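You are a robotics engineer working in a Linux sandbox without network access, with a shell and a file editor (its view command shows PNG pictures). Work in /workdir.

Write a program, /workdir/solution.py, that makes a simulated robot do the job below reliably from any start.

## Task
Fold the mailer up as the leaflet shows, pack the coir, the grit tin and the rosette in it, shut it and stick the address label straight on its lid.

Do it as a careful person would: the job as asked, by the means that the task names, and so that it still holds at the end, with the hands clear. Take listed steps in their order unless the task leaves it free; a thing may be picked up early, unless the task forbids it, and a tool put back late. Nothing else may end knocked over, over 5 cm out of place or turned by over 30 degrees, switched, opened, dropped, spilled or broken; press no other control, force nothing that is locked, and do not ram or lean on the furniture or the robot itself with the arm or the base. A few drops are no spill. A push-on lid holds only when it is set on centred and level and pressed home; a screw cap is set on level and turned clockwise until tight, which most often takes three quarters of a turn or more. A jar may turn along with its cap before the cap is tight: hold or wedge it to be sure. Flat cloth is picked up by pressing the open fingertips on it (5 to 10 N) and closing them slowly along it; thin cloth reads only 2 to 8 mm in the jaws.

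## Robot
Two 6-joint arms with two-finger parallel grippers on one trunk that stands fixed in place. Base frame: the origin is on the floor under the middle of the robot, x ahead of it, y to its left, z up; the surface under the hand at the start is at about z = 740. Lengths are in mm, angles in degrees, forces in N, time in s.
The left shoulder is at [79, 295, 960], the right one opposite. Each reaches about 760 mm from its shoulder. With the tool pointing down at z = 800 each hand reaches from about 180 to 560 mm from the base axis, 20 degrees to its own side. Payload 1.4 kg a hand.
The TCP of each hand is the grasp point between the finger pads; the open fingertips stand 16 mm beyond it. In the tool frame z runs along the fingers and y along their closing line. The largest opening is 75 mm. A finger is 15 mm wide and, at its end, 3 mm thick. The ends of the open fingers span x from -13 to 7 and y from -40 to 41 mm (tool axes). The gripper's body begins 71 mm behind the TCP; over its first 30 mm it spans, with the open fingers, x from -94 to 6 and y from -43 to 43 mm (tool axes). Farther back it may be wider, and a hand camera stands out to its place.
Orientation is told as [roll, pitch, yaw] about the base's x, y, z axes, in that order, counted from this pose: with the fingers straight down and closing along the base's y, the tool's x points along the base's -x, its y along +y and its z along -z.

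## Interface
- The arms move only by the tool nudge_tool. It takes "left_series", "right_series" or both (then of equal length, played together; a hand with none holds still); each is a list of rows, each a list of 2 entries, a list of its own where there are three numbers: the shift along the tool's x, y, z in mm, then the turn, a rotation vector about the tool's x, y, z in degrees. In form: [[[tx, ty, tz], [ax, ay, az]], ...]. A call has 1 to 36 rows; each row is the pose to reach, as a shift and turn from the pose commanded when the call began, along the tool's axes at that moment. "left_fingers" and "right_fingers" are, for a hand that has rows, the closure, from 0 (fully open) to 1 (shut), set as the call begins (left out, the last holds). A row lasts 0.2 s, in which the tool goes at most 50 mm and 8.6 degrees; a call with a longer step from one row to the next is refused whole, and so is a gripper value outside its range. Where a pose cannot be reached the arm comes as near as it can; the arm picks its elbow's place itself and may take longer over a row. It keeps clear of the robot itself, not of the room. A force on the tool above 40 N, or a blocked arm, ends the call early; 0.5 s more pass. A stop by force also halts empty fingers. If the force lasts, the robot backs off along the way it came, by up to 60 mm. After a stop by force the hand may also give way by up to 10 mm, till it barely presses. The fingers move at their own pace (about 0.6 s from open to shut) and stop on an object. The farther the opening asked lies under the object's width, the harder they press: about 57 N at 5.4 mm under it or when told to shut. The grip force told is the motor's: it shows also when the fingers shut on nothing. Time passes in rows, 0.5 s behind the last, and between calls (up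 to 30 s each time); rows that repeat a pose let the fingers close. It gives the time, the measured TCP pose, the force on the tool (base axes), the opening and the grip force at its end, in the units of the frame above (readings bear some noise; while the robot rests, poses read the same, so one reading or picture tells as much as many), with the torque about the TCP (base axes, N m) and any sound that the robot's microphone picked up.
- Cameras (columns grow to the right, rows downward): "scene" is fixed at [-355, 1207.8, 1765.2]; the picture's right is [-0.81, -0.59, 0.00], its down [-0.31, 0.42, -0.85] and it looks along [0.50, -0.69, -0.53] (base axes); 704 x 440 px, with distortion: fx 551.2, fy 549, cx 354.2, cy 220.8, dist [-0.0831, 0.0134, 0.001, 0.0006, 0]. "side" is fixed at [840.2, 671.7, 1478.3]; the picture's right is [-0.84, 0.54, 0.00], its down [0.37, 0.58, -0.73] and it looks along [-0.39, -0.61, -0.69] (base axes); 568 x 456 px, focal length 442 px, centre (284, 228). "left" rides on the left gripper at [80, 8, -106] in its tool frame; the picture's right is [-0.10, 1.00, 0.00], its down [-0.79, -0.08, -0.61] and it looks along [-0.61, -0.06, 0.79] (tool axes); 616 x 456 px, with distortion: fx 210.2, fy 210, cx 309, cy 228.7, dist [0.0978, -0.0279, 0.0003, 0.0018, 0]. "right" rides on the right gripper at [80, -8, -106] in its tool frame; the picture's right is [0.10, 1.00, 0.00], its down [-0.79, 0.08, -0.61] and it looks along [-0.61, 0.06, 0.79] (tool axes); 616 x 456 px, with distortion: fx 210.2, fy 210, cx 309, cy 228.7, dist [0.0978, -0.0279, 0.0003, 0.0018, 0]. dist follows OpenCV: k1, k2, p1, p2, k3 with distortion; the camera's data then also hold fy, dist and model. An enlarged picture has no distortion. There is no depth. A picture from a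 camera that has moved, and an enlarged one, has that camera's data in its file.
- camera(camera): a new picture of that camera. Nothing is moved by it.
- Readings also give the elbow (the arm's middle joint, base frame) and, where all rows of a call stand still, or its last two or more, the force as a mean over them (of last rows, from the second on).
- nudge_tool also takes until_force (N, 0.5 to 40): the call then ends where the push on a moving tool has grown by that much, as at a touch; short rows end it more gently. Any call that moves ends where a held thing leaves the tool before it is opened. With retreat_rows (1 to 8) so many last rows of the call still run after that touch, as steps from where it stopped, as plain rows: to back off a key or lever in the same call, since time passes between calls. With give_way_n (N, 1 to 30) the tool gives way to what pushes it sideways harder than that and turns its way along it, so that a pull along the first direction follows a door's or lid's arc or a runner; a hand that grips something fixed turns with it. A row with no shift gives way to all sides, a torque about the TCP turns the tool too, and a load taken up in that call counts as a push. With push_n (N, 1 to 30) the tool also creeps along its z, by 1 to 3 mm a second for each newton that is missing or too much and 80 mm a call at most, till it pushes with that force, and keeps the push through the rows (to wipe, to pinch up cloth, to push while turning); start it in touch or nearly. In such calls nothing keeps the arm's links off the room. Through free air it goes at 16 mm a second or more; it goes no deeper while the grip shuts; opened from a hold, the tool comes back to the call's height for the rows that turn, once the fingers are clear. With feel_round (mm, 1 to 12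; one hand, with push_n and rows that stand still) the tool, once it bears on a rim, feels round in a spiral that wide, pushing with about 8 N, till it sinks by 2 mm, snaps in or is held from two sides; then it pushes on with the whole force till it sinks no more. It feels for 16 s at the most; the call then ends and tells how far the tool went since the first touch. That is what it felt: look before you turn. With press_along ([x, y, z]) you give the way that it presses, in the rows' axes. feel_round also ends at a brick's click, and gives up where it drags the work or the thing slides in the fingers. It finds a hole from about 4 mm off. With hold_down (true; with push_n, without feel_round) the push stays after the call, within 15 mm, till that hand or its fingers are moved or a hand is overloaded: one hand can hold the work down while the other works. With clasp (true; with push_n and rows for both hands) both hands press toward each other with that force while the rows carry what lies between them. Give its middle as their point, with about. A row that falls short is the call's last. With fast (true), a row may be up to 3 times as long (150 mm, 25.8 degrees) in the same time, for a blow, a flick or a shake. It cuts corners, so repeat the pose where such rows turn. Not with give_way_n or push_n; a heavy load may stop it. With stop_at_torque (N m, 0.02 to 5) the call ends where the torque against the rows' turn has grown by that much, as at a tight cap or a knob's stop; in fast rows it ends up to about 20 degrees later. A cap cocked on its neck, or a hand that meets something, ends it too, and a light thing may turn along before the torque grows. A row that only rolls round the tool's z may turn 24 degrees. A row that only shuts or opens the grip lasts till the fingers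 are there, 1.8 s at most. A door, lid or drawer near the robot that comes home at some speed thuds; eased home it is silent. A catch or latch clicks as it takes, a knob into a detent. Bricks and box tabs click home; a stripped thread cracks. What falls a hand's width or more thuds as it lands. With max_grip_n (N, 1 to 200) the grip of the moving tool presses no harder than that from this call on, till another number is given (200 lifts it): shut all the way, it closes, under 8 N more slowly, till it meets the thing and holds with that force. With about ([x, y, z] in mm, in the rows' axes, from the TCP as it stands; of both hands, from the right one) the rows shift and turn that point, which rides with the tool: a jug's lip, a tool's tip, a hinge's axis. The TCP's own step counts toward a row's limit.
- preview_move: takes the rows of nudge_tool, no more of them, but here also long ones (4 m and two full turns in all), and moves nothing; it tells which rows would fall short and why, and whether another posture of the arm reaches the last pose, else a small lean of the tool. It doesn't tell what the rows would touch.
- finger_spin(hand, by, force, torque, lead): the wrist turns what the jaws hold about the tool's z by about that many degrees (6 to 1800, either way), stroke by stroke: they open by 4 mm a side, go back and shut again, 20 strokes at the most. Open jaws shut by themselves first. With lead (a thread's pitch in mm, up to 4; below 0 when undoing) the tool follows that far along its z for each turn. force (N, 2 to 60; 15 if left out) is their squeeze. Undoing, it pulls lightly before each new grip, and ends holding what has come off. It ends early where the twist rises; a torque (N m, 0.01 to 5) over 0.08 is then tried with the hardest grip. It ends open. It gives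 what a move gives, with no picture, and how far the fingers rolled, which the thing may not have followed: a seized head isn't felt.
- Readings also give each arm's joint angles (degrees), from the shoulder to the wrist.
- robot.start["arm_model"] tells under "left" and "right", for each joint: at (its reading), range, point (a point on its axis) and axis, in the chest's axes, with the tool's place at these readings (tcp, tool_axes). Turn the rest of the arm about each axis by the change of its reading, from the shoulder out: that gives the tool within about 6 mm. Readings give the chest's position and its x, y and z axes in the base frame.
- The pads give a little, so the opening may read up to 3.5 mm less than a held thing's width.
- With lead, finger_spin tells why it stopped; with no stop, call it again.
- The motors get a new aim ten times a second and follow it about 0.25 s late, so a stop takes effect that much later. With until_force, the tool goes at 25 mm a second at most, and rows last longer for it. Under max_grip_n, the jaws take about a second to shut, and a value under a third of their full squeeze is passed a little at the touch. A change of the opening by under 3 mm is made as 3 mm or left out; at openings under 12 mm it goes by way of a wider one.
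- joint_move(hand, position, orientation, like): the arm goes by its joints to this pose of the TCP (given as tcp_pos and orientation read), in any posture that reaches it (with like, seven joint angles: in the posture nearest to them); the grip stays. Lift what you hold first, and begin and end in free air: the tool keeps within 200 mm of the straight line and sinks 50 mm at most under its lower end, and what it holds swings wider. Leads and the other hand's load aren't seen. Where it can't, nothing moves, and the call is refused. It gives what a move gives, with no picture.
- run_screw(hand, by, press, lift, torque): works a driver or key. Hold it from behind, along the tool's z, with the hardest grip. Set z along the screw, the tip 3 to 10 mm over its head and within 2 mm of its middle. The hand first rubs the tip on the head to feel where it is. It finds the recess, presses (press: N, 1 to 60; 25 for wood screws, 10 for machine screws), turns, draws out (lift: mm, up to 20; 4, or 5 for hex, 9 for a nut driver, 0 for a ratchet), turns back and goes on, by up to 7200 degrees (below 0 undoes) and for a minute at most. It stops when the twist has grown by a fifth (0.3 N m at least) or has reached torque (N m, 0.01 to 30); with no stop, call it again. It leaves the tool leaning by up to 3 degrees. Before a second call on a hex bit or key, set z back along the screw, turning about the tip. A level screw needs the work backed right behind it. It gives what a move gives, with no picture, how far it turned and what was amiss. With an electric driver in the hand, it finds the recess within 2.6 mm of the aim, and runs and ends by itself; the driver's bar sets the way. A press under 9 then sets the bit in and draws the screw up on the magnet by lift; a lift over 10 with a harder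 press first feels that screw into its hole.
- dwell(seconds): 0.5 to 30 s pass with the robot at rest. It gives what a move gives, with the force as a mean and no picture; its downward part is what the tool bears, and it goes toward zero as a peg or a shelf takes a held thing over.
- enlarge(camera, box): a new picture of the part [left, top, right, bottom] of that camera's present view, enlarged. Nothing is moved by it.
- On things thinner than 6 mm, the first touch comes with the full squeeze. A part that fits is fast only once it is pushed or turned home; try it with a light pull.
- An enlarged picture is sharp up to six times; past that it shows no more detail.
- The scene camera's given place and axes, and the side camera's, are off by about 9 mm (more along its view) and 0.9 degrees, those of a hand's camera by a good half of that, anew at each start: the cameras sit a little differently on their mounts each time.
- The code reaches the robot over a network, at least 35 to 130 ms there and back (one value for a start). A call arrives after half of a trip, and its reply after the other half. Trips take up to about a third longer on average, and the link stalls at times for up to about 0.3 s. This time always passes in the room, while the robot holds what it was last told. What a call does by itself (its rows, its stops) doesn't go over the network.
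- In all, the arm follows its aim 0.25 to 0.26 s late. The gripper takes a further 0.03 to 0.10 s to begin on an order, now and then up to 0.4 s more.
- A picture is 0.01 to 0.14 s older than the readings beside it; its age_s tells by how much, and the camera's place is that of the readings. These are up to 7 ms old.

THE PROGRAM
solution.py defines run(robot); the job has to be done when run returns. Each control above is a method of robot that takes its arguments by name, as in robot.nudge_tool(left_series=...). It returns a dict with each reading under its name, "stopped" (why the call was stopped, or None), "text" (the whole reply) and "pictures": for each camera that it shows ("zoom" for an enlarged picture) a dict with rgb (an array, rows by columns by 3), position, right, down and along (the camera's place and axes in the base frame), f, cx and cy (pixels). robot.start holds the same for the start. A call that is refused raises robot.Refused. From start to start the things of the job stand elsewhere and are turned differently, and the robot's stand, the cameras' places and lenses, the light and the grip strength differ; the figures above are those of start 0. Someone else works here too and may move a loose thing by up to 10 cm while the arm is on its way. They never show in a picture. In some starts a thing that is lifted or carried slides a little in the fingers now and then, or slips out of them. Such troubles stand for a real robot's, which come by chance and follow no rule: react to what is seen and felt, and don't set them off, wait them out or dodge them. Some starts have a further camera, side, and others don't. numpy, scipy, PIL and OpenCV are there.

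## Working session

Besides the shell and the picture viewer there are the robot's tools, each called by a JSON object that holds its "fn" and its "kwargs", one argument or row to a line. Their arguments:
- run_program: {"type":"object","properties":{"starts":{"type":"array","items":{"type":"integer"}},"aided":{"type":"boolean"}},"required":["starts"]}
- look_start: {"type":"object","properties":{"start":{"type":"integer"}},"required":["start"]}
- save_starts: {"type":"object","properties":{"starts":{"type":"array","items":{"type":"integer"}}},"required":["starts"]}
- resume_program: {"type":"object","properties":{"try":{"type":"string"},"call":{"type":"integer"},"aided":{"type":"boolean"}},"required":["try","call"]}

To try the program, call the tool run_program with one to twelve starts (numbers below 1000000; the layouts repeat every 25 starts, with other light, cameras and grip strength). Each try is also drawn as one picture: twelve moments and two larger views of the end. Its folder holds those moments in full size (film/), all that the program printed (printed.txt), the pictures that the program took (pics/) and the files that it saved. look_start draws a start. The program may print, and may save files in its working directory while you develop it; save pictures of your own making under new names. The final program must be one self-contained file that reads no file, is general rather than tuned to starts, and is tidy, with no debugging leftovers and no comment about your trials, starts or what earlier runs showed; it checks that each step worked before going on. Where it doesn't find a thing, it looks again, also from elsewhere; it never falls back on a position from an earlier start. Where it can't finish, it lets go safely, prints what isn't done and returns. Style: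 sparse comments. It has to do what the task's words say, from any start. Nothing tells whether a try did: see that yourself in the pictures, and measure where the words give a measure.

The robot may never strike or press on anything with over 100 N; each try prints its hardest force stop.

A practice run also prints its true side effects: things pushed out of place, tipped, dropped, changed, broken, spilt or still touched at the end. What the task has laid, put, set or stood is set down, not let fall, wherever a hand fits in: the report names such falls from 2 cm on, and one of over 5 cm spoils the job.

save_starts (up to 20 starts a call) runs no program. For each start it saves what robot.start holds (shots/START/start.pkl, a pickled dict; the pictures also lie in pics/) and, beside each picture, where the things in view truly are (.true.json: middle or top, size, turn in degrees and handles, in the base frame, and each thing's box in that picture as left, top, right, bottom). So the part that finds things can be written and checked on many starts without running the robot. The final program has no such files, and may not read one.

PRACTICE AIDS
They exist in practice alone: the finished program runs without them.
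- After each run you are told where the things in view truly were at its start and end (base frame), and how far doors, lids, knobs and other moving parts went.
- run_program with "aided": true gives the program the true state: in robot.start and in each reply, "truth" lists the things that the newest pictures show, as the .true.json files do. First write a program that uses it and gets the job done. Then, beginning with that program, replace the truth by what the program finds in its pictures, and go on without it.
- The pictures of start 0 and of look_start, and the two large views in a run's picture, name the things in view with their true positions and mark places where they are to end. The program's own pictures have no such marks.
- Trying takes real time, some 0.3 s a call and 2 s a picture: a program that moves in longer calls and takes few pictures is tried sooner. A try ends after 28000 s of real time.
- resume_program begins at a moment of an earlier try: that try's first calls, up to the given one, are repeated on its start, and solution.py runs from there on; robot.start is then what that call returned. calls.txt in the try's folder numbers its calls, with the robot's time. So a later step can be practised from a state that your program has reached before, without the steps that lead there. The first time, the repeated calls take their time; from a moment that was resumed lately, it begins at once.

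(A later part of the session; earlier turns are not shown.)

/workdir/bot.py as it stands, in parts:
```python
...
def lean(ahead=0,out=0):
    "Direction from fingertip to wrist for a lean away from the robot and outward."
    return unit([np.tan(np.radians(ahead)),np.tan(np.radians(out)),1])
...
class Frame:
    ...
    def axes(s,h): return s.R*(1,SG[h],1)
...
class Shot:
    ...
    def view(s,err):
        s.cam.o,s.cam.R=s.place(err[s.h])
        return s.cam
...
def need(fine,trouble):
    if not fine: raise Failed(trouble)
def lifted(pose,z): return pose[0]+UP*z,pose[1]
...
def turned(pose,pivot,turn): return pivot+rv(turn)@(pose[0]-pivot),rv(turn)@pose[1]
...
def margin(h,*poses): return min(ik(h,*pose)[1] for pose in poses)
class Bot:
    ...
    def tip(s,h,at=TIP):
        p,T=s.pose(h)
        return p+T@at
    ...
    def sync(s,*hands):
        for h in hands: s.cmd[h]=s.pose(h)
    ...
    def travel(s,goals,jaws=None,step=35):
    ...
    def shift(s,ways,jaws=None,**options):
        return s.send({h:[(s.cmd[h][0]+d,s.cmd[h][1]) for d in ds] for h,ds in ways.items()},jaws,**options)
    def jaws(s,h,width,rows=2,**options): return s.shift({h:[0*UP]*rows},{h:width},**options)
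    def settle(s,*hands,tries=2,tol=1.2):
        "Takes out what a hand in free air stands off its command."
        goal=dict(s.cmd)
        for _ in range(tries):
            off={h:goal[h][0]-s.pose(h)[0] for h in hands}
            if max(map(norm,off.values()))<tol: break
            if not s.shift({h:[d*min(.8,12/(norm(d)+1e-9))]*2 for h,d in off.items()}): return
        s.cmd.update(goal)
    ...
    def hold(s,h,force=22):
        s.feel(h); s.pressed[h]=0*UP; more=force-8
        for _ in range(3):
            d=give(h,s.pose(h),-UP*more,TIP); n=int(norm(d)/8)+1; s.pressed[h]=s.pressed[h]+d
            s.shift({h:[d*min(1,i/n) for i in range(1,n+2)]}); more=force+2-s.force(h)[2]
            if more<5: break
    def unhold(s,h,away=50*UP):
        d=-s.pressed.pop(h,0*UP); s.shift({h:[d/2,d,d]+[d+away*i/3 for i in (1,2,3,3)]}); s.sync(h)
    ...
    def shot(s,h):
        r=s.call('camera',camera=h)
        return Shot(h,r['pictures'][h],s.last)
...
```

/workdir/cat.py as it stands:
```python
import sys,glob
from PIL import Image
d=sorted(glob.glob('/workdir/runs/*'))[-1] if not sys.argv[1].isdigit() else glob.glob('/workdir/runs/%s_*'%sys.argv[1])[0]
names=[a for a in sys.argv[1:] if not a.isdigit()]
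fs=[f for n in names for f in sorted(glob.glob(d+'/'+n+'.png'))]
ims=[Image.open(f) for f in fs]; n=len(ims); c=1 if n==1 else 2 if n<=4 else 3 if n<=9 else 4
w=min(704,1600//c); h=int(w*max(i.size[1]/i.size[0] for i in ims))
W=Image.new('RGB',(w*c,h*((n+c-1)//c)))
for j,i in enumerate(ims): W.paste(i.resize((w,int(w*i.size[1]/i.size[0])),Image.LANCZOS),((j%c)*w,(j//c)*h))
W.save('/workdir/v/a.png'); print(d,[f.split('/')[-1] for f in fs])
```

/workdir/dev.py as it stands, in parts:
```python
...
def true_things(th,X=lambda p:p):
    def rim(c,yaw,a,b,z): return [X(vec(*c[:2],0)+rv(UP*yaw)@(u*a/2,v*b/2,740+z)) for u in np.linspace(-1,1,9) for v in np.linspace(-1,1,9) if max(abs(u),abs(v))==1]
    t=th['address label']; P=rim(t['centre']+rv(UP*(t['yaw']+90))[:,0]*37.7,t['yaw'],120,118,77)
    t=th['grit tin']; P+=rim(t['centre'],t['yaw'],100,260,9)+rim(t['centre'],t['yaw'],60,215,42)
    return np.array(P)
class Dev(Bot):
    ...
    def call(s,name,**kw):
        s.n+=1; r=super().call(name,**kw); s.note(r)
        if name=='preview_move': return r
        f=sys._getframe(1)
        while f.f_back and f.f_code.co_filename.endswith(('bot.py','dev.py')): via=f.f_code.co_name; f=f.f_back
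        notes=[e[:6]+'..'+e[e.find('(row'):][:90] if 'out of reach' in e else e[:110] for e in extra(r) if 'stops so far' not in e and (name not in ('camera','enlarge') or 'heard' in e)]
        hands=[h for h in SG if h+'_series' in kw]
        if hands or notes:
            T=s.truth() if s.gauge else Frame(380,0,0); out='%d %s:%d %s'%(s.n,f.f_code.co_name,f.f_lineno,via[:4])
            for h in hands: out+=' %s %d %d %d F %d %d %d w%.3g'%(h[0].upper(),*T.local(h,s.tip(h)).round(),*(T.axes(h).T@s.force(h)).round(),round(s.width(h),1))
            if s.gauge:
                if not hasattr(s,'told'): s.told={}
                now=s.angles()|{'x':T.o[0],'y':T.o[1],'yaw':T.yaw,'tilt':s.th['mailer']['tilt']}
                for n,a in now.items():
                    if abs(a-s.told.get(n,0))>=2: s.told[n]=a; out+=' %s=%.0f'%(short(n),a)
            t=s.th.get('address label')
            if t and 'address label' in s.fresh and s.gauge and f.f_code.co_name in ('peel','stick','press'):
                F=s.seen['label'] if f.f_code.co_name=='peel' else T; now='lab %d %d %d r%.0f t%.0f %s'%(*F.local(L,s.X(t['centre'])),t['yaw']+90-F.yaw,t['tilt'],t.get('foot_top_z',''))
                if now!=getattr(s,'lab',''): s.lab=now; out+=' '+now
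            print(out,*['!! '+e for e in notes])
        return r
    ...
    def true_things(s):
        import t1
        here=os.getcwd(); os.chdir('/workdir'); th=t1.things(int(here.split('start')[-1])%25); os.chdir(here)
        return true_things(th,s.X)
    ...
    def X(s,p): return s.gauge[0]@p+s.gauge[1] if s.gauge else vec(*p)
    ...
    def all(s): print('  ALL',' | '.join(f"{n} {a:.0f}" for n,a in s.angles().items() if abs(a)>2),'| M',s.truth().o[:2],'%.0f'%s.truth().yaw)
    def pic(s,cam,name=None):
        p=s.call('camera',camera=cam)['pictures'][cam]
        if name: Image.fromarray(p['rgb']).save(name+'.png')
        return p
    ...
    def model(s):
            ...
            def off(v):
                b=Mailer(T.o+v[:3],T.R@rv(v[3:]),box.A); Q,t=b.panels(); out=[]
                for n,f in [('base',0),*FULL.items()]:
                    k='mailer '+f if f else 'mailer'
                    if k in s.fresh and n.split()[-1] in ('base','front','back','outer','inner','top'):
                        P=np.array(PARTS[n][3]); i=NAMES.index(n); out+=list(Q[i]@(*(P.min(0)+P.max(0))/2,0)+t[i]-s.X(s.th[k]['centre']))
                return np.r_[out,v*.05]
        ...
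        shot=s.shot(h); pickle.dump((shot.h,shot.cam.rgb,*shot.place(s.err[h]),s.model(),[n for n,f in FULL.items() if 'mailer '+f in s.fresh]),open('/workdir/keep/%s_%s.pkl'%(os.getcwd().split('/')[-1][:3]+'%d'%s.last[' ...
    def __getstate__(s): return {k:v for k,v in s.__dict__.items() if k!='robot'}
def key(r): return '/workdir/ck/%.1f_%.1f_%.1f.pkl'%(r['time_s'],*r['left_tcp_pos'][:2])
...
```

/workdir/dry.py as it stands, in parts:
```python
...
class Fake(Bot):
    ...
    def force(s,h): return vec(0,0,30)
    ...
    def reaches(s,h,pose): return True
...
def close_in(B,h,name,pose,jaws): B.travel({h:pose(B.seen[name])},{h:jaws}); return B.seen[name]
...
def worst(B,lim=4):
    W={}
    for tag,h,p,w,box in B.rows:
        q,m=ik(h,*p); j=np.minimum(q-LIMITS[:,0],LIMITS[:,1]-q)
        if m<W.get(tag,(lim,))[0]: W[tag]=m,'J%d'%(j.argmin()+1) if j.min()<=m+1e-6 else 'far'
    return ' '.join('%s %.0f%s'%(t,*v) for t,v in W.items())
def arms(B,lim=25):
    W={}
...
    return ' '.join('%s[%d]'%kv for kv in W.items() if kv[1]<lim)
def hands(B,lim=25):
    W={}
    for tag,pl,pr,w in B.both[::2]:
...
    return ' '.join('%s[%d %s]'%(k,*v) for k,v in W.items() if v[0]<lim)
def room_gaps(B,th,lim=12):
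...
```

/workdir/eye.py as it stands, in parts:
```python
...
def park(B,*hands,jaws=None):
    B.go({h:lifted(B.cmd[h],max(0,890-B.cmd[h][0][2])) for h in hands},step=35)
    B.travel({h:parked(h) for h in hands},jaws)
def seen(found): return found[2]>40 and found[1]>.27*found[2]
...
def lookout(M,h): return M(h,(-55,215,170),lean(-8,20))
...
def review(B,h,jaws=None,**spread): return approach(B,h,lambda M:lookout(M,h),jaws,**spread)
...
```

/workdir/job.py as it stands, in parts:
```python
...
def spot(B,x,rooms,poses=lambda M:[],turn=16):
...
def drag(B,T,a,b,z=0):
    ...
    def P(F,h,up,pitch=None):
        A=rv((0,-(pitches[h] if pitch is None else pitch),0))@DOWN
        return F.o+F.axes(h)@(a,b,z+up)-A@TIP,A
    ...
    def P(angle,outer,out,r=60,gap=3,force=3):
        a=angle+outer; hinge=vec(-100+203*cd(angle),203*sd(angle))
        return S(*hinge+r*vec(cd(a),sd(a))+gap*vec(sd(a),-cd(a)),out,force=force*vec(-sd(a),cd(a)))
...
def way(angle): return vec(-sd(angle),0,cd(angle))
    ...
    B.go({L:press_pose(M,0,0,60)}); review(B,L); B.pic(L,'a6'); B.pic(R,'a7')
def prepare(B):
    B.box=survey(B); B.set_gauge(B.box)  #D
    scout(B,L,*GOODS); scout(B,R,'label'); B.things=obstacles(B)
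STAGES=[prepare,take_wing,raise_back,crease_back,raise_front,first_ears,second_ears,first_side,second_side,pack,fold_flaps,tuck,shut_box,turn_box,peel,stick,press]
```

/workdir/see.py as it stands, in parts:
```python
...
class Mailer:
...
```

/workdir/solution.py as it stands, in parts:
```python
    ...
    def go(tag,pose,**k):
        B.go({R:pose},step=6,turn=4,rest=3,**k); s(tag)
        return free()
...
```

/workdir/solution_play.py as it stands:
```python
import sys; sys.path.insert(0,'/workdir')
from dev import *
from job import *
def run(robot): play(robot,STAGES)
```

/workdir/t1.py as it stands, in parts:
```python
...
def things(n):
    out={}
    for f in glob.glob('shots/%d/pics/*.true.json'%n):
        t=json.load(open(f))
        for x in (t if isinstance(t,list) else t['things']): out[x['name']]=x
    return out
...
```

```bash
cd /workdir && ./lg; python3 cat.py 'a?'
```

```text
older /workdir/ck/787.8_347.0_223.3.pkl
start [-32.   2.  78.] th 12 roll 1 F [1. 1. 3.] M [-0.   0.1 -0.1] w30.0 rel [-37.  -0.  38.] 0.0 0 [814.0, 816.0] [539.0, -282.0, 777.0] -79.0 
in [-30.  43.  79.] th 12 roll -0 F [-1. -2.  1.] M [-0. -0. -0.] w30.0 rel [-37.  -0.  38.] 0.0 0 [814.0, 816.0] [539.0, -282.0, 777.0] -79.0 
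in [-30.  42.  78.] th 12 roll -1 F [-3. -2.  4.] M [ 0.  0. -0.] w30.0 rel [-37.  -0.  38.] 0.0 0 [814.0, 816.0] [539.0, -282.0, 777.0] -79.0 
14 [-30.  42.  78.] th 12 roll -0 F [-0. -1.  2.] M [-0.1 -0.  -0.1] w14.0 rel [-37.  -0.  38.] 0.0 0 [814.0, 816.0] [539.0, -282.0, 777.0] -79.0 
shut [-30.  42.  78.] th 12 roll -0 F [-0. -1.  1.] M [-0.1  0.1 -0.2] w0.0 rel [-37.  -0.  41.] 0.0 0 [814.0, 822.0] [539.0, -282.0, 777.0] -79.0 
(12, 77) [-30.  43.  79.] th 12 roll 0 F [ 2. -1. -4.] M [-0.  -0.1  0.2] w0.0 rel [-37.  -0.  41.] 0.0 0 [814.0, 822.0] [539.0, -282.0, 777.0] -79.0 
(12, 79) [-30.  43.  79.] th 12 roll 0 F [ 6.  2. -8.] M [-0.  -0.   0.3] w0.0 rel [-37.  -0.  41.] 0.0 0 [814.0, 822.0] [539.0, -282.0, 777.0] -79.0 
(12, 82) [-30.  43.  79.] th 12 roll 0 F [ 5.  2. -9.] M [-0.1 -0.   0.3] w0.0 rel [-37.  -0.  41.] 0.0 0 [814.0, 822.0] [539.0, -282.0, 777.0] -79.0 
(14, 85) [-30.  43.  81.] th 14 roll 1 F [  5.   2. -11.] M [-0.1 -0.   0.5] w0.0 rel [-37.  -0.  42.] 0.0 0 [814.0, 824.0] [539.0, -282.0, 777.0] -79.0 
(16, 88) [-30.  42.  87.] th 16 roll -0 F [ 2. -2. -7.] M [-0.1  0.  -0.3] w0.0 rel [-37.  -0.  46.] 0.0 12 [814.0, 831.0] [539.0, -282.0, 777.0] -79.0 
(20, 90) [-31.  40.  94.] th 19 roll -1 F [ 1. -1. -5.] M [ 0.  -0.1  0. ] w0.0 rel [-41.   3.  51.] 3.0 14 [815.0, 841.0] [539.0, -282.0, 777.0] -79.0 
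up [-29.  42. 101.] th 12 roll -0 F [-0. -0.  4.] M [-0.   0.1 -0.1] w0.0 rel [-39.   0.  55.] 3.0 20 [815.0, 849.0] [539.0, -282.0, 777.0] -79.0 
476 821.3 s camera
/workdir/runs/164_start13 ['a2.png', 'a3.png', 'a4.png', 'a5.png']
```

View /workdir/v/a.png

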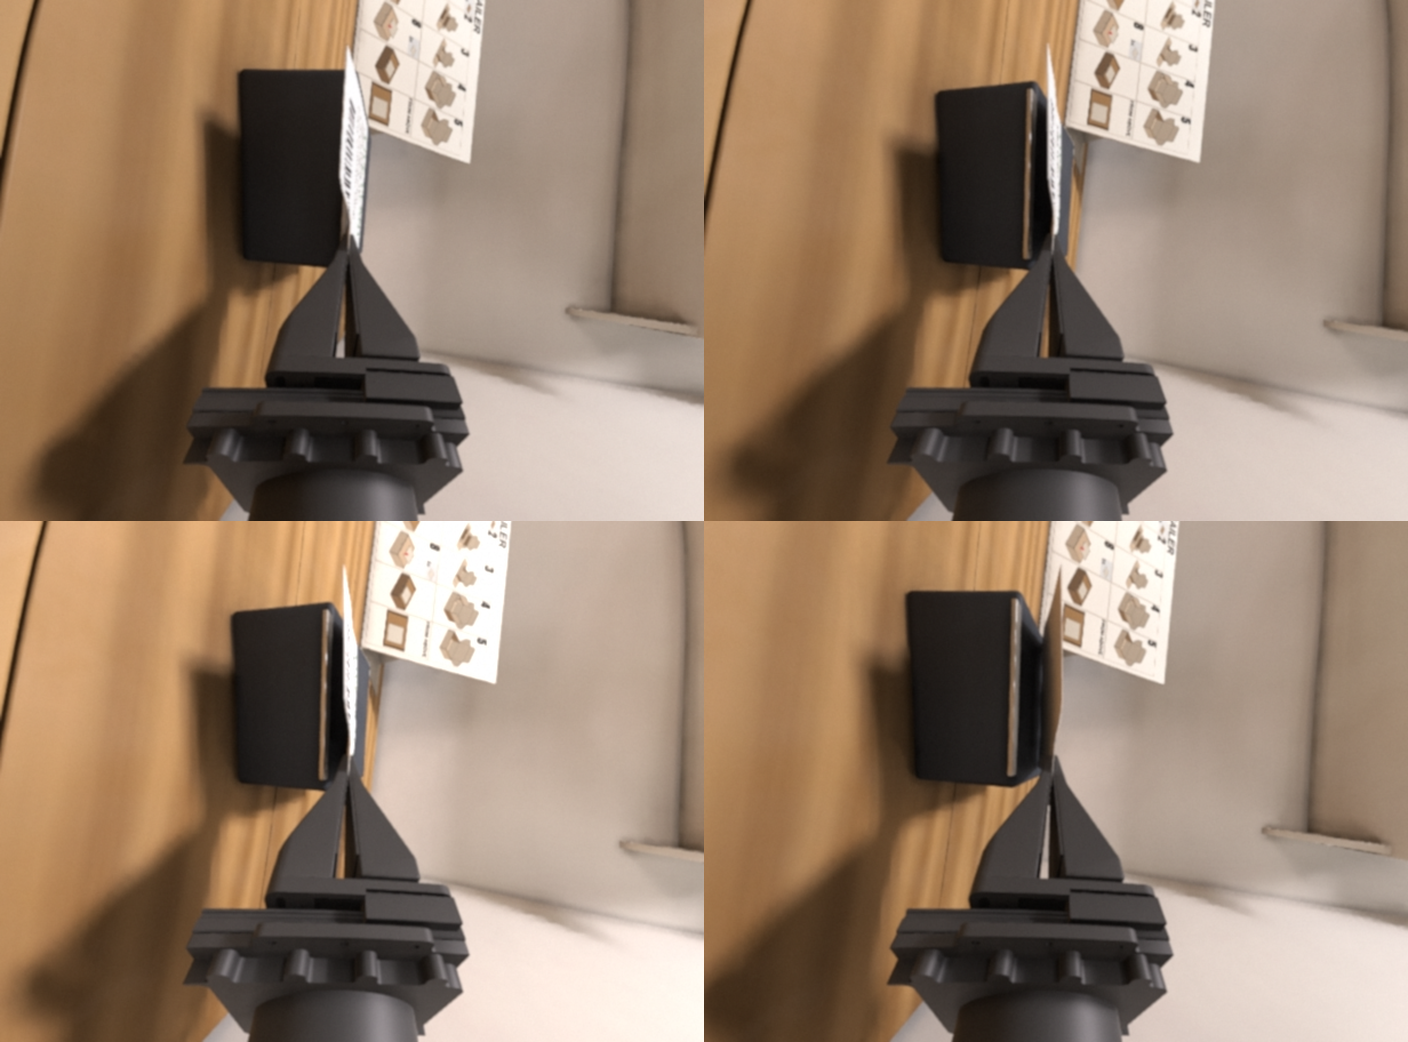

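```bash
cd /workdir && cat dry.py t9.py t13.py hits.py t1.py lint.py
```

```text
"dry run of stages: IK margins by line for given places"
import sys, job, eye, bot, dev, t1, collections, model
from job import *
class Fake(Bot):
    def __init__(s,box,first,th=None):
        s.err={h:np.zeros(18) for h in SG}; s.cmd={h:parked(h) for h in SG}; s.pressed={}; s.stop=None; s.box=box; s.first=first; s.rows=[]; s.both=[]; s.w={L:0,R:0}
        s.last={L+'_moment':[-9,0,0],R+'_moment':[9,0,0]}; th=th or t1.things(13)
        s.seen={k:Frame(*th[n]['centre'][:2],th[n]['yaw']+90*(k=='label')) for k,n in zip(FOOT,('coir','grit tin','rosette','address label'))}
    def pose(s,h): return s.cmd[h]
    def force(s,h): return vec(0,0,30)
    def width(s,h): return 70 if sys._getframe(1).f_code.co_name=='pry' else 50
    def feel(s,h,force=8): s.cmd[h]=lifted(s.cmd[h],-8)
    def reaches(s,h,pose): return True
    def judge_thing(s,*a): pass
    def pic(s,*a): pass
    def send(s,rows,jaws=None,**k):
        f=sys._getframe(1)
        while not f.f_code.co_filename.endswith('job.py'): f=f.f_back
        s.w.update(jaws or {})
        for i in range(len(next(iter(rows.values())))): s.both.append(('%s:%d'%(f.f_code.co_name,f.f_lineno),*[rows[h][i] if h in rows else s.cmd[h] for h in SG],dict(s.w)))
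        for h,w in rows.items(): s.cmd[h]=w[-1]; s.rows+=[('%s:%d%s'%(f.f_code.co_name,f.f_lineno,h[0].upper()),h,p,s.w[h],s.box.copy()) for p in w]
        return True
def nolook(B,h,*a,**k):
    if B.box.A['back']>95 and B.box.A['front']>80: B.box.A['back']=90
    return B.place
job.look=eye.look=nolook
job.need=lambda *a:None
job.scout=lambda *a:None
def close_in(B,h,name,pose,jaws): B.travel({h:pose(B.seen[name])},{h:jaws}); return B.seen[name]
job.close_in=close_in
def unpacked(B,real=job.unpacked):
    B.shot=lambda h:type('S',(),{'view':lambda s,e:None})(); job.spy=lambda *a,**k:B.place; return real(B)
job.unpacked=unpacked
def costed(M): M.cost=0; return M
def dry(first,place,stages=None,things=None):
    if things is None: job.spot=lambda B,x,*a,**k:costed(Frame(x,*place))
    B=Fake(Mailer((380,place[0],740),rv(UP*place[1])),first); B.things=things
    for f in stages or STAGES[1:]: f(B)
    return B
def worst(B,lim=4):
    W={}
    for tag,h,p,w,box in B.rows:
        q,m=ik(h,*p); j=np.minimum(q-LIMITS[:,0],LIMITS[:,1]-q)
        if m<W.get(tag,(lim,))[0]: W[tag]=m,'J%d'%(j.argmin()+1) if j.min()<=m+1e-6 else 'far'
    return ' '.join('%s %.0f%s'%(t,*v) for t,v in W.items())
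def arms(B,lim=25):
    W={}
    for tag,pl,pr,w in B.both[::2]: W[tag]=min(W.get(tag,999),model.arms(pl,pr))
    return ' '.join('%s[%d]'%kv for kv in W.items() if kv[1]<lim)
def hands(B,lim=25):
    W={}
    for tag,pl,pr,w in B.both[::2]:
        if norm(pl[0]-pr[0])<330: W[tag]=min(W.get(tag,(999,)),model.hands(pl,w[L],pr,w[R]))
    return ' '.join('%s[%d %s]'%(k,*v) for k,v in W.items() if v[0]<lim)
def room_gaps(B,th,lim=12):
    "the hands' gaps to the feeder, the goods and the table"
    t=th['address label']; F=Frame(*t['centre'][:2],t['yaw']+90).moved(37.7); t=th['grit tin']; G=Frame(*t['centre'][:2],t['yaw']); W={}; packed=False
    for tag,h,p,w,box in B.rows[::2]:
        P,names=model.skin(10*round(w/10)); X=P@p[1].T+p[0]; f=tag.split(':')[0]; packed|=f=='put'
        for k,M,size in (('feeder',F,(60,59,77)),('board',G,(50,130,9)),('goods',G,(30,112,42))):
            if k!='feeder' and f=='fetch' or k=='goods' and packed: continue
            d=abs((X-M.o)@M.R)-size; d=norm(np.maximum(d,0),1)+np.minimum(d.max(1),0); i=d.argmin()
            if k=='feeder' and f=='peel' and names[i][:3] in ('tip','fin'): continue
            W[tag]=min(W.get(tag,(999,)),(round(d[i]),k+'/'+names[i]))
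        far=np.array([n[:3] not in ('tip','fin') for n in names]); W[tag]=min(W[tag] if tag in W else (999,),(round(X[far,2].min()-740),'table'))
    return ' '.join('%s[%d %s]'%(k,*v) for k,v in W.items() if v[0]<lim)
if __name__=='__main__':
    B=dry(L,(40,0)); print(worst(B)); print(arms(B,40)); print(hands(B,35))
from dry import *
import t1,dev,time,sys
spots=[]; real=job.spot
f=lambda M:'%.0f,%.0f,%.0f'%(*M.o[:2],M.yaw)
for n in (map(int,sys.argv[1:]) if sys.argv[1:] else range(25)):
    th=t1.things(n); m=th['mailer']; t=time.time()
    B=Fake(Mailer((*m['centre'][:2],740),rv(UP*(m['yaw']+90))),L,th); B.things=dev.true_things(th); out=[]
    for st in STAGES[1:]: st(B); out.append(f(B.place))
    print(n,B.first[0],' '.join(o for i,o in enumerate(out) if i==0 or o!=out[i-1]),'|',worst(B,1),'|',arms(B,12),'|',room_gaps(B,th,6))
from dry import *
import sys
for x,y,yaw in [(375,40,0),(375,10,0),(360,10,0),(375,-10,0),(360,40,0),(390,10,0)]:
    B=Fake(Mailer((x,y,740),rv(UP*yaw),dict(front=90,back=90,lid=-18,**{h+' '+k:90 for h in SG for k in ('front ear','back ear','outer','top','inner')})),L)
    for f in STAGES[STAGES.index(pack):]: f(B)
    print(x,y,yaw,worst(B,5),'|',arms(B,25),'|',hands(B,12))
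"python3 hits.py func,func [lid=-22 ...]: clearances of the hand from the card in a dry run"
from dry import *
import model
from scipy.spatial import ConvexHull
_G={}
def grid(n):
    if n not in _G:
        P=np.array(PARTS[n][3],np.float32); lo,hi=P.min(0),P.max(0)
        G=[(a,b) for a in np.arange(lo[0],hi[0],5) for b in np.arange(lo[1],hi[1],5) if cv2.pointPolygonTest(P,(float(a),float(b)),False)>0]
        for u,v in zip(P,np.roll(P,1,0)): G+=list(np.linspace(u,v,int(norm(u-v)/3)+2))
        _G[n]=np.c_[np.array(G),np.zeros(len(G))]
    return _G[n]
_H={}
def gaps(h,pose,w,box,names):
    w=round(w/5)*5
    if w not in _H: _H[w]={k:ConvexHull(P).equations for k,P in model.pieces(w).items()}
    Q,t=box.panels(); p,T=pose; out={}; S=model.balls(h,pose)[:17]
    for n in names:
        i=NAMES.index(n); W=grid(n)@Q[i].T+t[i]; X=(W-p)@T
        for k,E in _H[w].items(): out[n,k[:3]]=min(out.get((n,k[:3]),99),(X@E[:,:3].T+E[:,3]).max(1).min()-1.5)
        out[n,'ARM']=(np.linalg.norm(W[:,None]-S[:,:3],axis=-1)-S[:,3]+6).min()
    return out
def hits(rows,funcs,over={},lim=7,skip=(),every=2):
    res={}
    for tag,h,pose,w,box in rows[::every]:
        if tag.split(':')[0] not in funcs: continue
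        box=box.copy(); box.A.update(over)
        for k,v in gaps(h,pose,w,box,[n for n in NAMES if not any(s in n for s in skip)]).items():
            if v<res.setdefault(tag,{}).get(k,(lim,))[0]: res[tag][k]=v,B0(box,h,pose)
    for tag,d in res.items():
        if d: print(tag,'; '.join('%s/%s %.0f @%s'%(dev.short(n),k,v,at) for (n,k),(v,at) in d.items()))
def B0(box,h,pose): return '%.0f,%.0f,%.0f'%tuple((box.R*(1,SG[h],1)).T@(pose[0]+pose[1]@TIP-box.o))
if __name__=='__main__':
    B=dry(L,(40,0)); kv=dict(a.split('=') for a in sys.argv[2:]); skip=kv.pop('skip','none').split(',')
    hits(B.rows,sys.argv[1].split(','),{k.replace('_',' '):float(v) for k,v in kv.items()},skip=skip)
from job import *
import json,glob
np.set_printoptions(precision=0,suppress=True,linewidth=200)
def things(n):
    out={}
    for f in glob.glob('shots/%d/pics/*.true.json'%n):
        t=json.load(open(f))
        for x in (t if isinstance(t,list) else t['things']): out[x['name']]=x
    return out
if __name__=='__main__':
  for n in range(25):
    th=things(n)
    if 'address label' not in th: print(n,'no label'); continue
    t=th['address label']; F=Frame(*t['centre'][:2],t['yaw']+90); row=[]
    for e in (25,35,45,55):
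        ms=[]
        for c in (0,180):
            P=F(R,(-31,0,75),vec(-cd(e),0,sd(e)),c); q,m=ik(R,*P); ms.append(m)
        row.append('%d: %.0f %.0f'%(e,*ms))
    print(n,t['centre'][:2],t['yaw']+90,row,'wristx %.0f'%(F(R,(-31,0,75),vec(-cd(35),0,sd(35)),0)[0][0]-166*cd(35)))
  for x,y,yaw in [(453,82,3),(400,0,0),(450,-50,0),(400,82,0),(400,82,20),(400,82,-20),(450,150,0)]:
    M=Frame(x,y,yaw); row=[]
    for e in (15,25,35,45,55):
        ms=[ik(R,*M(R,(-31,15,72),vec(-cd(e),0,sd(e)),c))[1] for c in (0,180)]
        row.append('%d: %.0f %.0f'%(e,*ms))
    print(x,y,yaw,row)
import sys,symtable,builtins,importlib
for m in sys.argv[1:] or ['solution','job','bot','see']:
    mod=importlib.import_module(m)
    def walk(t):
        for s in t.get_symbols():
            if s.is_global() and s.is_referenced() and not hasattr(mod,s.get_name()) and not hasattr(builtins,s.get_name()): print('UNDEFINED',m,t.get_name(),s.get_name())
        for c in t.get_children(): walk(c)
    walk(symtable.symtable(open(m+'.py').read(),m,'exec'))
```

```bash
cd /workdir && cat > t14.py <<'E'
from job import *
import t1,model
def label_pose(F,grip,tilt,z,back=0,a=0,roll=0):
    slew,side,corner=grip; end=way(90-tilt); up=end*cd(slew)+(0,sd(slew),0); bend=vec(a-15.3,39*corner,z)
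    pose=F(R,bend+end*(15+3*abs(sd(slew)))+up*back,up,np.cross(way(-tilt),up)*side)
    return turned(pose,F.o+F.axes(R)@(bend*(1,.45,1)),-roll*corner*F.R[:,0])
G=[(u*c,f*c,c) for c in (1,-1) for f,us in ((1,range(-30,46,5)),(-1,range(0,76,5))) for u in us]
for n in range(25):
    t=t1.things(n)['address label']; F=Frame(*t['centre'][:2],t['yaw']+90); out=[]
    for tilt in (15,22,30):
        m=lambda g: margin(R,*[label_pose(F,g,*v) for v in [(tilt+8,72,26),(tilt,75),(tilt,90,0,0,6),(tilt+8,125,10)]])
        g=max(G,key=lambda g:min(8,m(g))-abs(g[0])/12); out.append('%s %.0f'%(g,m(g)))
    print(n,t['centre'][:2],t['yaw']+90,*out,sep=' | ')
E
python3 t14.py
```

```text
0 | [496.0, -267.0] | -18.0 | (0, -1, -1) 17 | (0, -1, 1) 18 | (0, 1, 1) 15
1 | [383.0, -396.0] | 31.0 | (0, 1, 1) 13 | (0, 1, 1) 21 | (0, 1, 1) 29
2 | [353.0, -352.0] | -6.0 | (20, 1, 1) 9 | (20, 1, 1) 11 | (15, 1, 1) 9
3 | [417.0, -331.0] | 20.0 | (0, 1, 1) 16 | (0, 1, 1) 22 | (0, 1, 1) 25
4 | [394.0, -254.0] | 29.0 | (5, 1, 1) 18 | (0, 1, 1) 15 | (0, 1, 1) 18
5 | [375.0, -444.0] | -29.0 | (-20, -1, -1) 10 | (-10, -1, -1) 9 | (-5, -1, -1) 8
6 | [437.0, -374.0] | -22.0 | (-15, -1, -1) 15 | (0, -1, -1) 13 | (0, -1, 1) 9
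7 | [455.0, -295.0] | -18.0 | (-5, -1, -1) 14 | (0, -1, -1) 23 | (0, -1, 1) 15
8 | [476.0, -360.0] | -5.0 | (20, 1, 1) 11 | (0, 1, 1) 9 | (0, 1, 1) 20
9 | [387.0, -243.0] | 14.0 | (20, 1, 1) 10 | (15, 1, 1) 10 | (10, 1, 1) 10
10 | [379.0, -363.0] | 8.0 | (5, 1, 1) 15 | (0, 1, 1) 11 | (0, 1, 1) 14
11 | [365.0, -290.0] | 11.0 | (15, 1, 1) 11 | (15, 1, 1) 13 | (10, 1, 1) 11
12 | [439.0, -302.0] | 23.0 | (0, 1, 1) 13 | (0, 1, 1) 24 | (0, 1, 1) 27
13 | [503.0, -289.0] | 11.0 | (10, 1, 1) 12 | (0, 1, 1) 19 | (0, 1, 1) 29
14 | [467.0, -310.0] | 10.0 | (10, 1, 1) 10 | (0, 1, 1) 16 | (0, 1, 1) 22
15 | [375.0, -320.0] | -10.0 | (-20, -1, -1) 14 | (-15, -1, -1) 11 | (-10, -1, -1) 9
16 | [423.0, -392.0] | 21.0 | (0, 1, 1) 22 | (0, 1, 1) 27 | (0, 1, 1) 34
17 | [401.0, -362.0] | -29.0 | (-5, -1, -1) 12 | (0, -1, -1) 14 | (0, -1, -1) 17
18 | [375.0, -330.0] | 26.0 | (0, 1, 1) 19 | (0, 1, 1) 23 | (0, 1, 1) 25
19 | [445.0, -405.0] | -36.0 | (0, -1, -1) 10 | (0, -1, 1) 10 | (0, -1, 1) 17
20 | [507.0, -331.0] | -28.0 | (0, -1, -1) 21 | (0, -1, 1) 22 | (0, 1, 1) 12
21 | [378.0, -398.0] | -3.0 | (10, 1, 1) 13 | (5, 1, 1) 12 | (0, 1, 1) 10
22 | [390.0, -333.0] | -22.0 | (-10, -1, -1) 17 | (0, -1, -1) 9 | (0, -1, -1) 12
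23 | [451.0, -321.0] | -10.0 | (-15, -1, -1) 8 | (0, -1, -1) 8 | (0, 1, 1) 8
24 | [450.0, -422.0] | 6.0 | (0, 1, 1) 16 | (0, 1, 1) 30 | (0, 1, 1) 33
```

```bash
cd /workdir && python3 - <<'E'
s=open('job.py').read()
i=s.index('def label_pose'); j=s.index('def prepare')
new='''def label_pose(F,grip,tilt,z,back=0,a=0,roll=0):
    "The right hand on a front corner of the label, which is bent up by tilt; z is the height of the bend."
    slew,corner=grip; end=way(90-tilt); up=end*cd(slew)+(0,corner*sd(slew),0); bend=vec(a-15.3,39*corner,z)
    pose=F(R,bend+end*16+up*back,up,np.cross(way(-tilt),up)*corner)
    return turned(pose,F.o+F.axes(R)@(bend*(1,.45,1)),-roll*corner*F.R[:,0])
PEEL=[(26,71,28),(22,71),(22,90,0,0,8),(28,135)]
def label_grips(F):
    "How far the hand slews outward and which corner it takes, the best first."
    worth=lambda grip: min(10,margin(R,*[label_pose(F,grip,*v) for v in PEEL]))-abs(grip[0])/8
    return sorted([(slew,corner) for slew in range(-20,41,5) for corner in (1,-1)],key=worth,reverse=True)
def stick_pose(M,grip,z,back=0): return label_pose(M,grip,36,70+z,back,61.3-np.sqrt(61.3**2-min(z,36)**2))
def press_pose(M,a,b,z): return M(L,(a,b,70+z),lean(5,20),0)
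def watch_pose(M): return M(L,(50,105,175),lean(0,15))
def turn_box(B):
    "Turns the shut box so that the hand with the label can reach its lid."
    grip=label_grips(B.seen['label'])[0]
    poses=lambda M:[(R,stick_pose(M,grip,*v)) for v in ((55,),(2,),(2,40))]+[(L,press_pose(M,32,-33,10)),(L,watch_pose(M))]
    T=spot(B,410,[(-80,80,-120,120,0)],poses,48)
    print(grip,T.o,T.yaw,T.cost)  #D
    for _ in range(3):
        if off(B.place,T)>25: drag(B,T,0,75,70)
def peel(B):
    "Pinches a corner of the label that stands over the feeder, and peels it up from there."
    park(B,L,R); F=close_in(B,R,'label',lambda F:F(R,(-45,0,165),lean(-10,0)),36); grips=label_grips(F)
    grip=next((g for g in grips[:14] if all(B.reaches(R,label_pose(F,g,*v)) for v in PEEL)),grips[0]); P=lambda *v,**k: label_pose(F,grip,*v,**k); B.grip=grip
    print(grip)  #D
    B.travel({R:P(35,110,30)},{R:36}); B.travel({R:P(*PEEL[0])}); B.settle(R); B.go({R:P(22,71)},step=10,rest=1); B.settle(R)
    B.go({R:P(22,75)},{R:14},rest=2); B.jaws(R,0,4); pinched=B.tip(R)[2]
    for z,roll in ((79,2),(83,4),(86,6),(88,8),(90,10),(92,12)):
        B.go({R:P(22,z,roll=roll)},step=10,rest=2)
        if B.tip(R)[2]>pinched+7: break
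    for z in (96,104): B.go({R:P(22,z)},step=10,rest=2); need(B.force(R)[2]>-14,'the label does not come off')
    B.go({R:P(*PEEL[3])},step=12,turn=2); B.go({R:P(36,150)},step=12,turn=2)
def stick(B):
    "Lays the label's far end on the lid, pins it and draws the fingers off the near end."
    grip=B.grip; b=-33*grip[1]; M=review(B,L,0)
    B.travel({R:stick_pose(M,grip,75)},step=20); B.go({R:stick_pose(M,grip,55)},rest=1); B.settle(R)
    B.travel({L:watch_pose(M)}); B.keep_label(L,'a2'); B.pic(R,'a3')
    B.go({R:[stick_pose(M,grip,z) for z in (36,28,20,11,2)]},step=4,rest=2); B.keep_label(L,'a4')
    B.travel({L:press_pose(M,32,0,50)}); dab(B,M,32,0); dab(B,M,32,b); B.go({L:[press_pose(M,20,b,12),press_pose(M,8,b,8)]},rest=1); B.hold(L,15)
    B.jaws(R,12); B.go({R:stick_pose(M,grip,2,40)},step=5,rest=1); B.unhold(L,25*UP); B.go({R:stick_pose(M,grip,65,50)}); B.travel({R:lookout(M,R)})
    B.pic(R,'a5')
def dab(B,M,a,b):
    B.go({L:[lifted(B.cmd[L],max(0,TABLE+85-B.tip(L)[2])),press_pose(M,a,b,15),press_pose(M,a,b,3)]},step=15); B.shift({L:[0*UP]*5},push_n=12,along=-UP); B.sync(L)
def press(B):
    M=B.place
    for a,b in [(0,0),(-30,0),(-30,33),(0,33),(30,33),(30,0),(30,-33),(0,-33),(-30,-33)]: dab(B,M,a,b)
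    B.go({L:press_pose(M,0,0,60)}); review(B,L); B.pic(L,'a6'); B.pic(R,'a7')
'''
open('job.py','w').write(s[:i]+new+s[j:])
s=open('dev.py').read()
s=s.replace("    def __getstate__","""    def keep_label(s,h,tag):
        cam=s.shot(h).view(s.err); Image.fromarray(cam.rgb).save(tag+'.png'); t=s.th['address label']
        pickle.dump((cam.rgb,cam.o,cam.R,cam.f,cam.c,cam.dist,s.pose(R),s.grip,s.box,s.model(),s.X(t['centre']),t),open('/workdir/keep/label_%s_%s.pkl'%(os.getcwd().split('/')[-1][:3],tag),'wb'))
    def __getstate__""")
s=s.replace("in ('peel','stick','press')","in ('peel','stick','press','dab')")
open('dev.py','w').write(s)
s=open('dry.py').read()
s=s.replace("    def pic(s,*a): pass\n","    def pic(s,*a): pass\n    keep_label=pic\n")
open('dry.py','w').write(s)
E
cp solution_play.py solution.py; python3 lint.py job eye; cat > t15.py <<'E'
from dry import *
import t1,dev
for n in (map(int,sys.argv[1:]) if sys.argv[1:] else range(25)):
    th=t1.things(n)
    B=Fake(Mailer((387,10,740),np.eye(3),dict(front=90,back=90,lid=90,tuck=90,**{h+' '+k:90 for h in SG for k in ('front ear','back ear','outer','top','inner','wing')})),L,th); B.things=dev.true_things(th)
    for f in STAGES[STAGES.index(turn_box):]: f(B)
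    print('  ',n,worst(B,3),'|',arms(B,20),'|',hands(B,15),'|',room_gaps(B,th,8))
E
python3 t15.py 2>&1 | paste - - - | cut -c1-250
```

```text
(0, -1) [410.   0. 740.] 0 -25.0	(0, -1)	   0  | drag:31[12] drag:33[12] drag:39[13] drag:41[15] stick:372[1] | stick:372[4 motor/body] | 
(0, 1) [410.   0. 740.] 12 -13.0	(0, 1)	   1  | drag:31[12] drag:33[12] drag:39[12] drag:41[16] |  | 
(20, 1) [410. -10. 740.] 0 -24.0	(20, 1)	   2  | drag:31[12] drag:33[12] drag:39[13] drag:41[15] |  | 
(0, 1) [410.   0. 740.] 12 -13.0	(0, 1)	   3  | drag:31[12] drag:33[12] drag:39[12] drag:41[16] |  | 
(0, 1) [410.   0. 740.] 12 -13.0	(0, 1)	   4  | drag:31[12] drag:33[12] drag:39[12] drag:41[16] |  | 
(15, -1) [410.   0. 740.] 0 -25.0	(15, -1)	   5  | drag:31[12] drag:33[12] drag:39[13] drag:41[15] stick:372[-35] | stick:369[6 cam/rarm16] stick:372[-21 motor/larm12] | 
(0, -1) [410.   0. 740.] 0 -25.0	(0, -1)	   6  | drag:31[12] drag:33[12] drag:39[13] drag:41[15] stick:372[1] | stick:372[4 motor/body] | 
(0, -1) [410.   0. 740.] 0 -25.0	(0, -1)	   7  | drag:31[12] drag:33[12] drag:39[13] drag:41[15] stick:372[1] | stick:372[4 motor/body] | 
(5, 1) [410. -10. 740.] 8 -16.0	(5, 1)	   8  | drag:31[12] drag:33[12] drag:39[13] drag:41[16] |  | 
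(15, 1) [410.   0. 740.] 4 -21.0	(15, 1)	   9  | drag:31[12] drag:33[12] drag:39[13] drag:41[15] |  | 
(0, 1) [410.   0. 740.] 12 -13.0	(0, 1)	   10  | drag:31[12] drag:33[12] drag:39[12] drag:41[16] |  | 
(15, 1) [410.   0. 740.] 4 -21.0	(15, 1)	   11  | drag:31[12] drag:33[12] drag:39[13] drag:41[15] |  | 
(0, 1) [410.   0. 740.] 12 -13.0	(0, 1)	   12  | drag:31[12] drag:33[12] drag:39[12] drag:41[16] |  | 
(0, 1) [410.   0. 740.] 12 -13.0	(0, 1)	   13  | drag:31[12] drag:33[12] drag:39[12] drag:41[16] |  | 
(0, 1) [410.   0. 740.] 12 -13.0	(0, 1)	   14  | drag:31[12] drag:33[12] drag:39[12] drag:41[16] |  | 
(15, -1) [410.   0. 740.] 0 -25.0	(15, -1)	   15  | drag:31[12] drag:33[12] drag:39[13] drag:41[15] stick:372[-35] | stick:369[6 cam/rarm16] stick:372[-21 motor/larm12] | 
(0, 1) [410.   0. 740.] 12 -13.0	(0, 1)	   16  | drag:31[12] drag:33[12] drag:39[12] drag:41[16] |  | 
(0, -1) [410.   0. 740.] 0 -25.0	(0, -1)	   17  | drag:31[12] drag:33[12] drag:39[13] drag:41[15] stick:372[-2] | stick:372[14 motor/body] | 
(0, 1) [410.   0. 740.] 12 -13.0	(0, 1)	   18  | drag:31[12] drag:33[12] drag:39[12] drag:41[16] |  | 
(0, -1) [410.   0. 740.] 0 -25.0	(0, -1)	   19  | drag:31[12] drag:33[12] drag:39[13] drag:41[15] stick:372[1] | stick:372[4 motor/body] | 
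(0, -1) [410.   0. 740.] 0 -25.0	(0, -1)	   20  | drag:31[12] drag:33[12] drag:39[13] drag:41[15] stick:372[1] | stick:372[4 motor/body] | 
(5, 1) [410. -10. 740.] 8 -16.0	(5, 1)	   21  | drag:31[12] drag:33[12] drag:39[13] drag:41[16] |  | 
(5, -1) [410.   0. 740.] 0 -25.0	(5, -1)	   22  | drag:31[12] drag:33[12] drag:39[13] drag:41[15] stick:372[-16] | stick:369[14 cam/rarm16] stick:372[7 motor/body] | 
(5, -1) [410.   0. 740.] 0 -25.0	(5, -1)	   23  | drag:31[12] drag:33[12] drag:39[13] drag:41[15] stick:372[-16] | stick:369[14 cam/rarm16] stick:372[7 motor/body] | 
(0, 1) [410.   0. 740.] 12 -13.0	(0, 1)	   24  | drag:31[12] drag:33[12] drag:39[12] drag:41[16] |  | 
```

{"fn": "resume_program", "kwargs": {
  "try": "157_start13",
  "call": 447,
  "aided": true
}}

```text
start 13: the program ran to its end; ended at 822 s after 31 calls; force stops 0; side effects: parcel label is still touched; picture: runs/165_start13/film.png
truly, at the start (base frame, mm): mailer middle [409.0, 68.0, 741.0], turned -92.0 degrees; coir middle [368.0, 440.0, 760.0], turned 103.0 degrees; mailer inside top [413.0, 68.0, 743.0], turned -92.0 degrees; grit tin middle [451.0, 459.0, 760.0], turned 103.0 degrees; rosette middle [533.0, 477.0, 766.0], turned 103.0 degrees; address label middle [503.0, -289.0, 815.0], turned -79.0 degrees; label feeder middle [539.0, -282.0, 777.0], turned -79.0 degrees; mailer right inner wall middle [403.0, -145.0, 741.0], turned to 0.0 degrees (shut 90.0, open 0.0); goods board middle [451.0, 459.0, 744.0], turned 103.0 degrees; mailer right wall top middle [404.0, -107.0, 741.0], turned to 0.0 degrees (shut 90.0, open 0.0); mailer right front ear middle [308.0, -58.0, 741.0], turned to -0.0 degrees (shut 90.0, open 0.0); mailer right outer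 wall middle [405.0, -70.0, 741.0], turned to 0.0 degrees (shut 90.0, open 0.0); mailer right back ear middle [502.0, -63.0, 741.0], turned to 0.0 degrees (shut 90.0, open 0.0); mailer left inner wall middle [415.0, 281.0, 741.0], turned to 0.0 degrees (shut 90.0, open 0.0)
truly, at the end (base frame, mm): mailer middle [396.0, 5.0, 741.0], turned -91.0 degrees; grit tin middle [392.0, 22.0, 754.0], turned 29.0 degrees; address label middle [435.0, -43.0, 852.0], turned -83.0 degrees; mailer right wall top middle [395.0, -95.0, 811.0], turned to 86.3 degrees (shut 90.0, open 0.0); mailer right lid wing middle [391.0, -87.0, 798.0], turned to 88.9 degrees (shut 90.0, open 0.0); mailer lid middle [398.0, 5.0, 823.0], turned to 77.6 degrees (shut 90.0, open 0.0); mailer right inner wall middle [395.0, -91.0, 777.0], turned to 93.1 degrees (shut 90.0, open 0.0); mailer right outer wall middle [395.0, -98.0, 776.0], turned to 89.6 degrees (shut 90.0, open 0.0); mailer right front ear middle [359.0, -94.0, 775.0], turned to 89.6 degrees (shut 90.0, open 0.0); mailer tuck flap middle [336.0, 6.0, 804.0], turned to 99.5 degrees (shut 90.0, open 0.0); mailer back wall middle [460.0, 4.0, 776.0], turned to 91.0 degrees (shut 90.0, open 0.0); mailer front wall middle [332.0, 6.0, 776.0], turned to 89.3 degrees (shut 90.0, open 0.0); mailer left wall top middle [398.0, 105.0, 811.0], turned to 82.7 degrees (shut 90.0, open 0.0); mailer left lid wing middle [394.0, 98.0, 798.0], turned to 88.9 degrees (shut 90.0, open 0.0); mailer left outer wall middle [398.0, 109.0, 776.0], turned to 89.6 degrees (shut 90.0, open 0.0); label feeder middle [539.0, -282.0, 777.0], turned -79.0 degrees
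truly, parts that move: mailer right inner wall turns from 90 (shut) to 0 (open) degrees: 0 at the start, 0 to 93.1 on the way, 93.1 at the end; mailer right wall top turns from 90 (shut) to 0 (open) degrees: 0 at the start, 0 to 86.3 on the way, 86.3 at the end; mailer right front ear turns from 90 (shut) to 0 (open) degrees: -0 at the start, -0 to 89.6 on the way, 89.6 at the end; mailer right outer wall turns from 90 (shut) to 0 (open) degrees: 0 at the start, 0 to 89.6 on the way, 89.6 at the end; mailer right back ear turns from 90 (shut) to 0 (open) degrees: 0 at the start, 0 to 0 on the way, 0 at the end; mailer left inner wall turns from 90 (shut) to 0 (open) degrees: 0 at the start, 0 to 96.7 on the way, 96.7 at the end; mailer left wall top turns from 90 (shut) to 0 (open) degrees: 82.7 at the start, 82.7 to 82.7 on the way, 82.7 at the end; mailer left outer wall turns from 90 (shut) to 0 (open) degrees: 89.6 at the start, 89.6 to 89.6 on the way, 89.6 at the end
```

```bash
cd /workdir && ./lg | grep -v "sett"; python3 cat.py 'a?'
```

```text
== peel /447 t=788
448 park:5 go L -51 214 169 F 5 1 0 w26.5 R -58 216 172 F 6 0 0 w0
449 park:6 trav L -85 288 172 F 2 -1 -1 w26.5 R -93 305 179 F -3 -1 -2 w0
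450 close_in:88 trav R 64 303 171 F -5 0 -1 w35.9
451 close_in:88 trav R 65 302 166 F 0 1 2 w35.9
452 SPY label err [-2.7 -0.3] r0.3 [503.0, -289.0, 815.0] 0
(0, 1)
457 peel:358 trav R 63 342 133 F 0 0 4 w35.9 lab 2 0 75 r-2 t0 [814.0, 816.0]
458 peel:358 trav R 62 343 87 F 1 0 5 w35.9
460 peel:358 go R 84 335 77 F -2 1 4 w35.9
462 peel:359 go R 88 338 81 F 1 1 -5 w14 lab 2 0 77 r-2 t0 [814.0, 820.0]
463 peel:359 jaws R 88 338 81 F 3 1 -3 w0 lab 2 0 81 r-2 t0 [814.0, 828.0]
464 peel:361 go R 87 339 82 F 7 0 -4 w0 lab 2 0 81 r-2 t0 [814.0, 829.0]
465 peel:361 go R 88 338 89 F 3 0 -5 w0 lab 1 0 85 r-2 t11 [814.0, 836.0]
466 peel:363 go R 90 340 103 F 0 -1 -3 w0 lab 2 -3 93 r-1 t21 [815.0, 851.0]
467 peel:363 go R 90 340 112 F 3 0 -5 w0 lab 1 -3 97 r0 t27 [815.0, 859.0]
468 peel:364 go R 91 339 147 F 1 0 -4 w0 lab -3 -4 127 r3 t39 [834.0, 900.0]
469 peel:364 go R 94 338 165 F 0 0 -5 w0 lab -3 -4 142 r4 t46 [845.0, 919.0]
== stick /469 t=813
470 approach:63 trav L -56 218 170 F 2 1 2 w0
471 stick:367 LOOK L q0.52 err -1 0 r-0.5 t0 Ltop=91/83 Linn=88/97
472 stick:368 trav R 28 92 137 F 0 0 3 w0 lid=78 tuck=100 lab 42 -51 112 r7 t55 [811.0, 892.0] !! right ..(row 14: joint 6 at its end (1 is at the shoulder); short by 12.0 mm and 1.0 degrees)
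473 stick:368 trav R 28 90 138 F -1 2 1 w0 lab 43 -50 113 r7 t54 [813.0, 894.0] !! right ..(row 1: joint 6 at its end (1 is at the shoulder); short by 15.0 mm and 1.0 degrees)
474 stick:368 trav R 27 88 139 F 0 0 0 w0 lab 42 -49 113 r7 t53 [813.0, 894.0] !! right ..(row 1: joint 6 at its end (1 is at the shoulder); short by 16.0 mm and 1.0 degrees)
475 stick:368 trav R 26 87 138 F 3 -2 1 w0 lab 41 -49 113 r8 t53 [812.0, 893.0] !! right ..(row 1: joint 6 at its end (1 is at the shoulder); short by 15.0 mm and 1.0 degrees)
476 stick:368 trav R 24 86 138 F 5 -3 -1 w0 lab 39 -47 112 r8 t52 [812.0, 892.0] !! right ..(row 1: joint 6 at its end (1 is at the shoulder); short by 15.0 mm and 1.0 degrees)
FAILED a hand did not get through: out of reach
  ALL front 89 | back 91 | lid 78 | tuck 100 | left front ear 90 | left back ear 90 | left wing 89 | left outer 90 | left top 83 | left inner 97 | right front ear 90 | right back ear 90 | right wing 89 | right outer 90 | right top 86 | right inner 93 | M [387.
478 822.3 s cameraTraceback (most recent call last):
  File "/workdir/cat.py", line 7, in <module>
    w=min(704,1600//c); h=int(w*max(i.size[1]/i.size[0] for i in ims))
                                ~~~^^^^^^^^^^^^^^^^^^^^^^^^^^^^^^^^^^
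ValueError: max() iterable argument is empty
```

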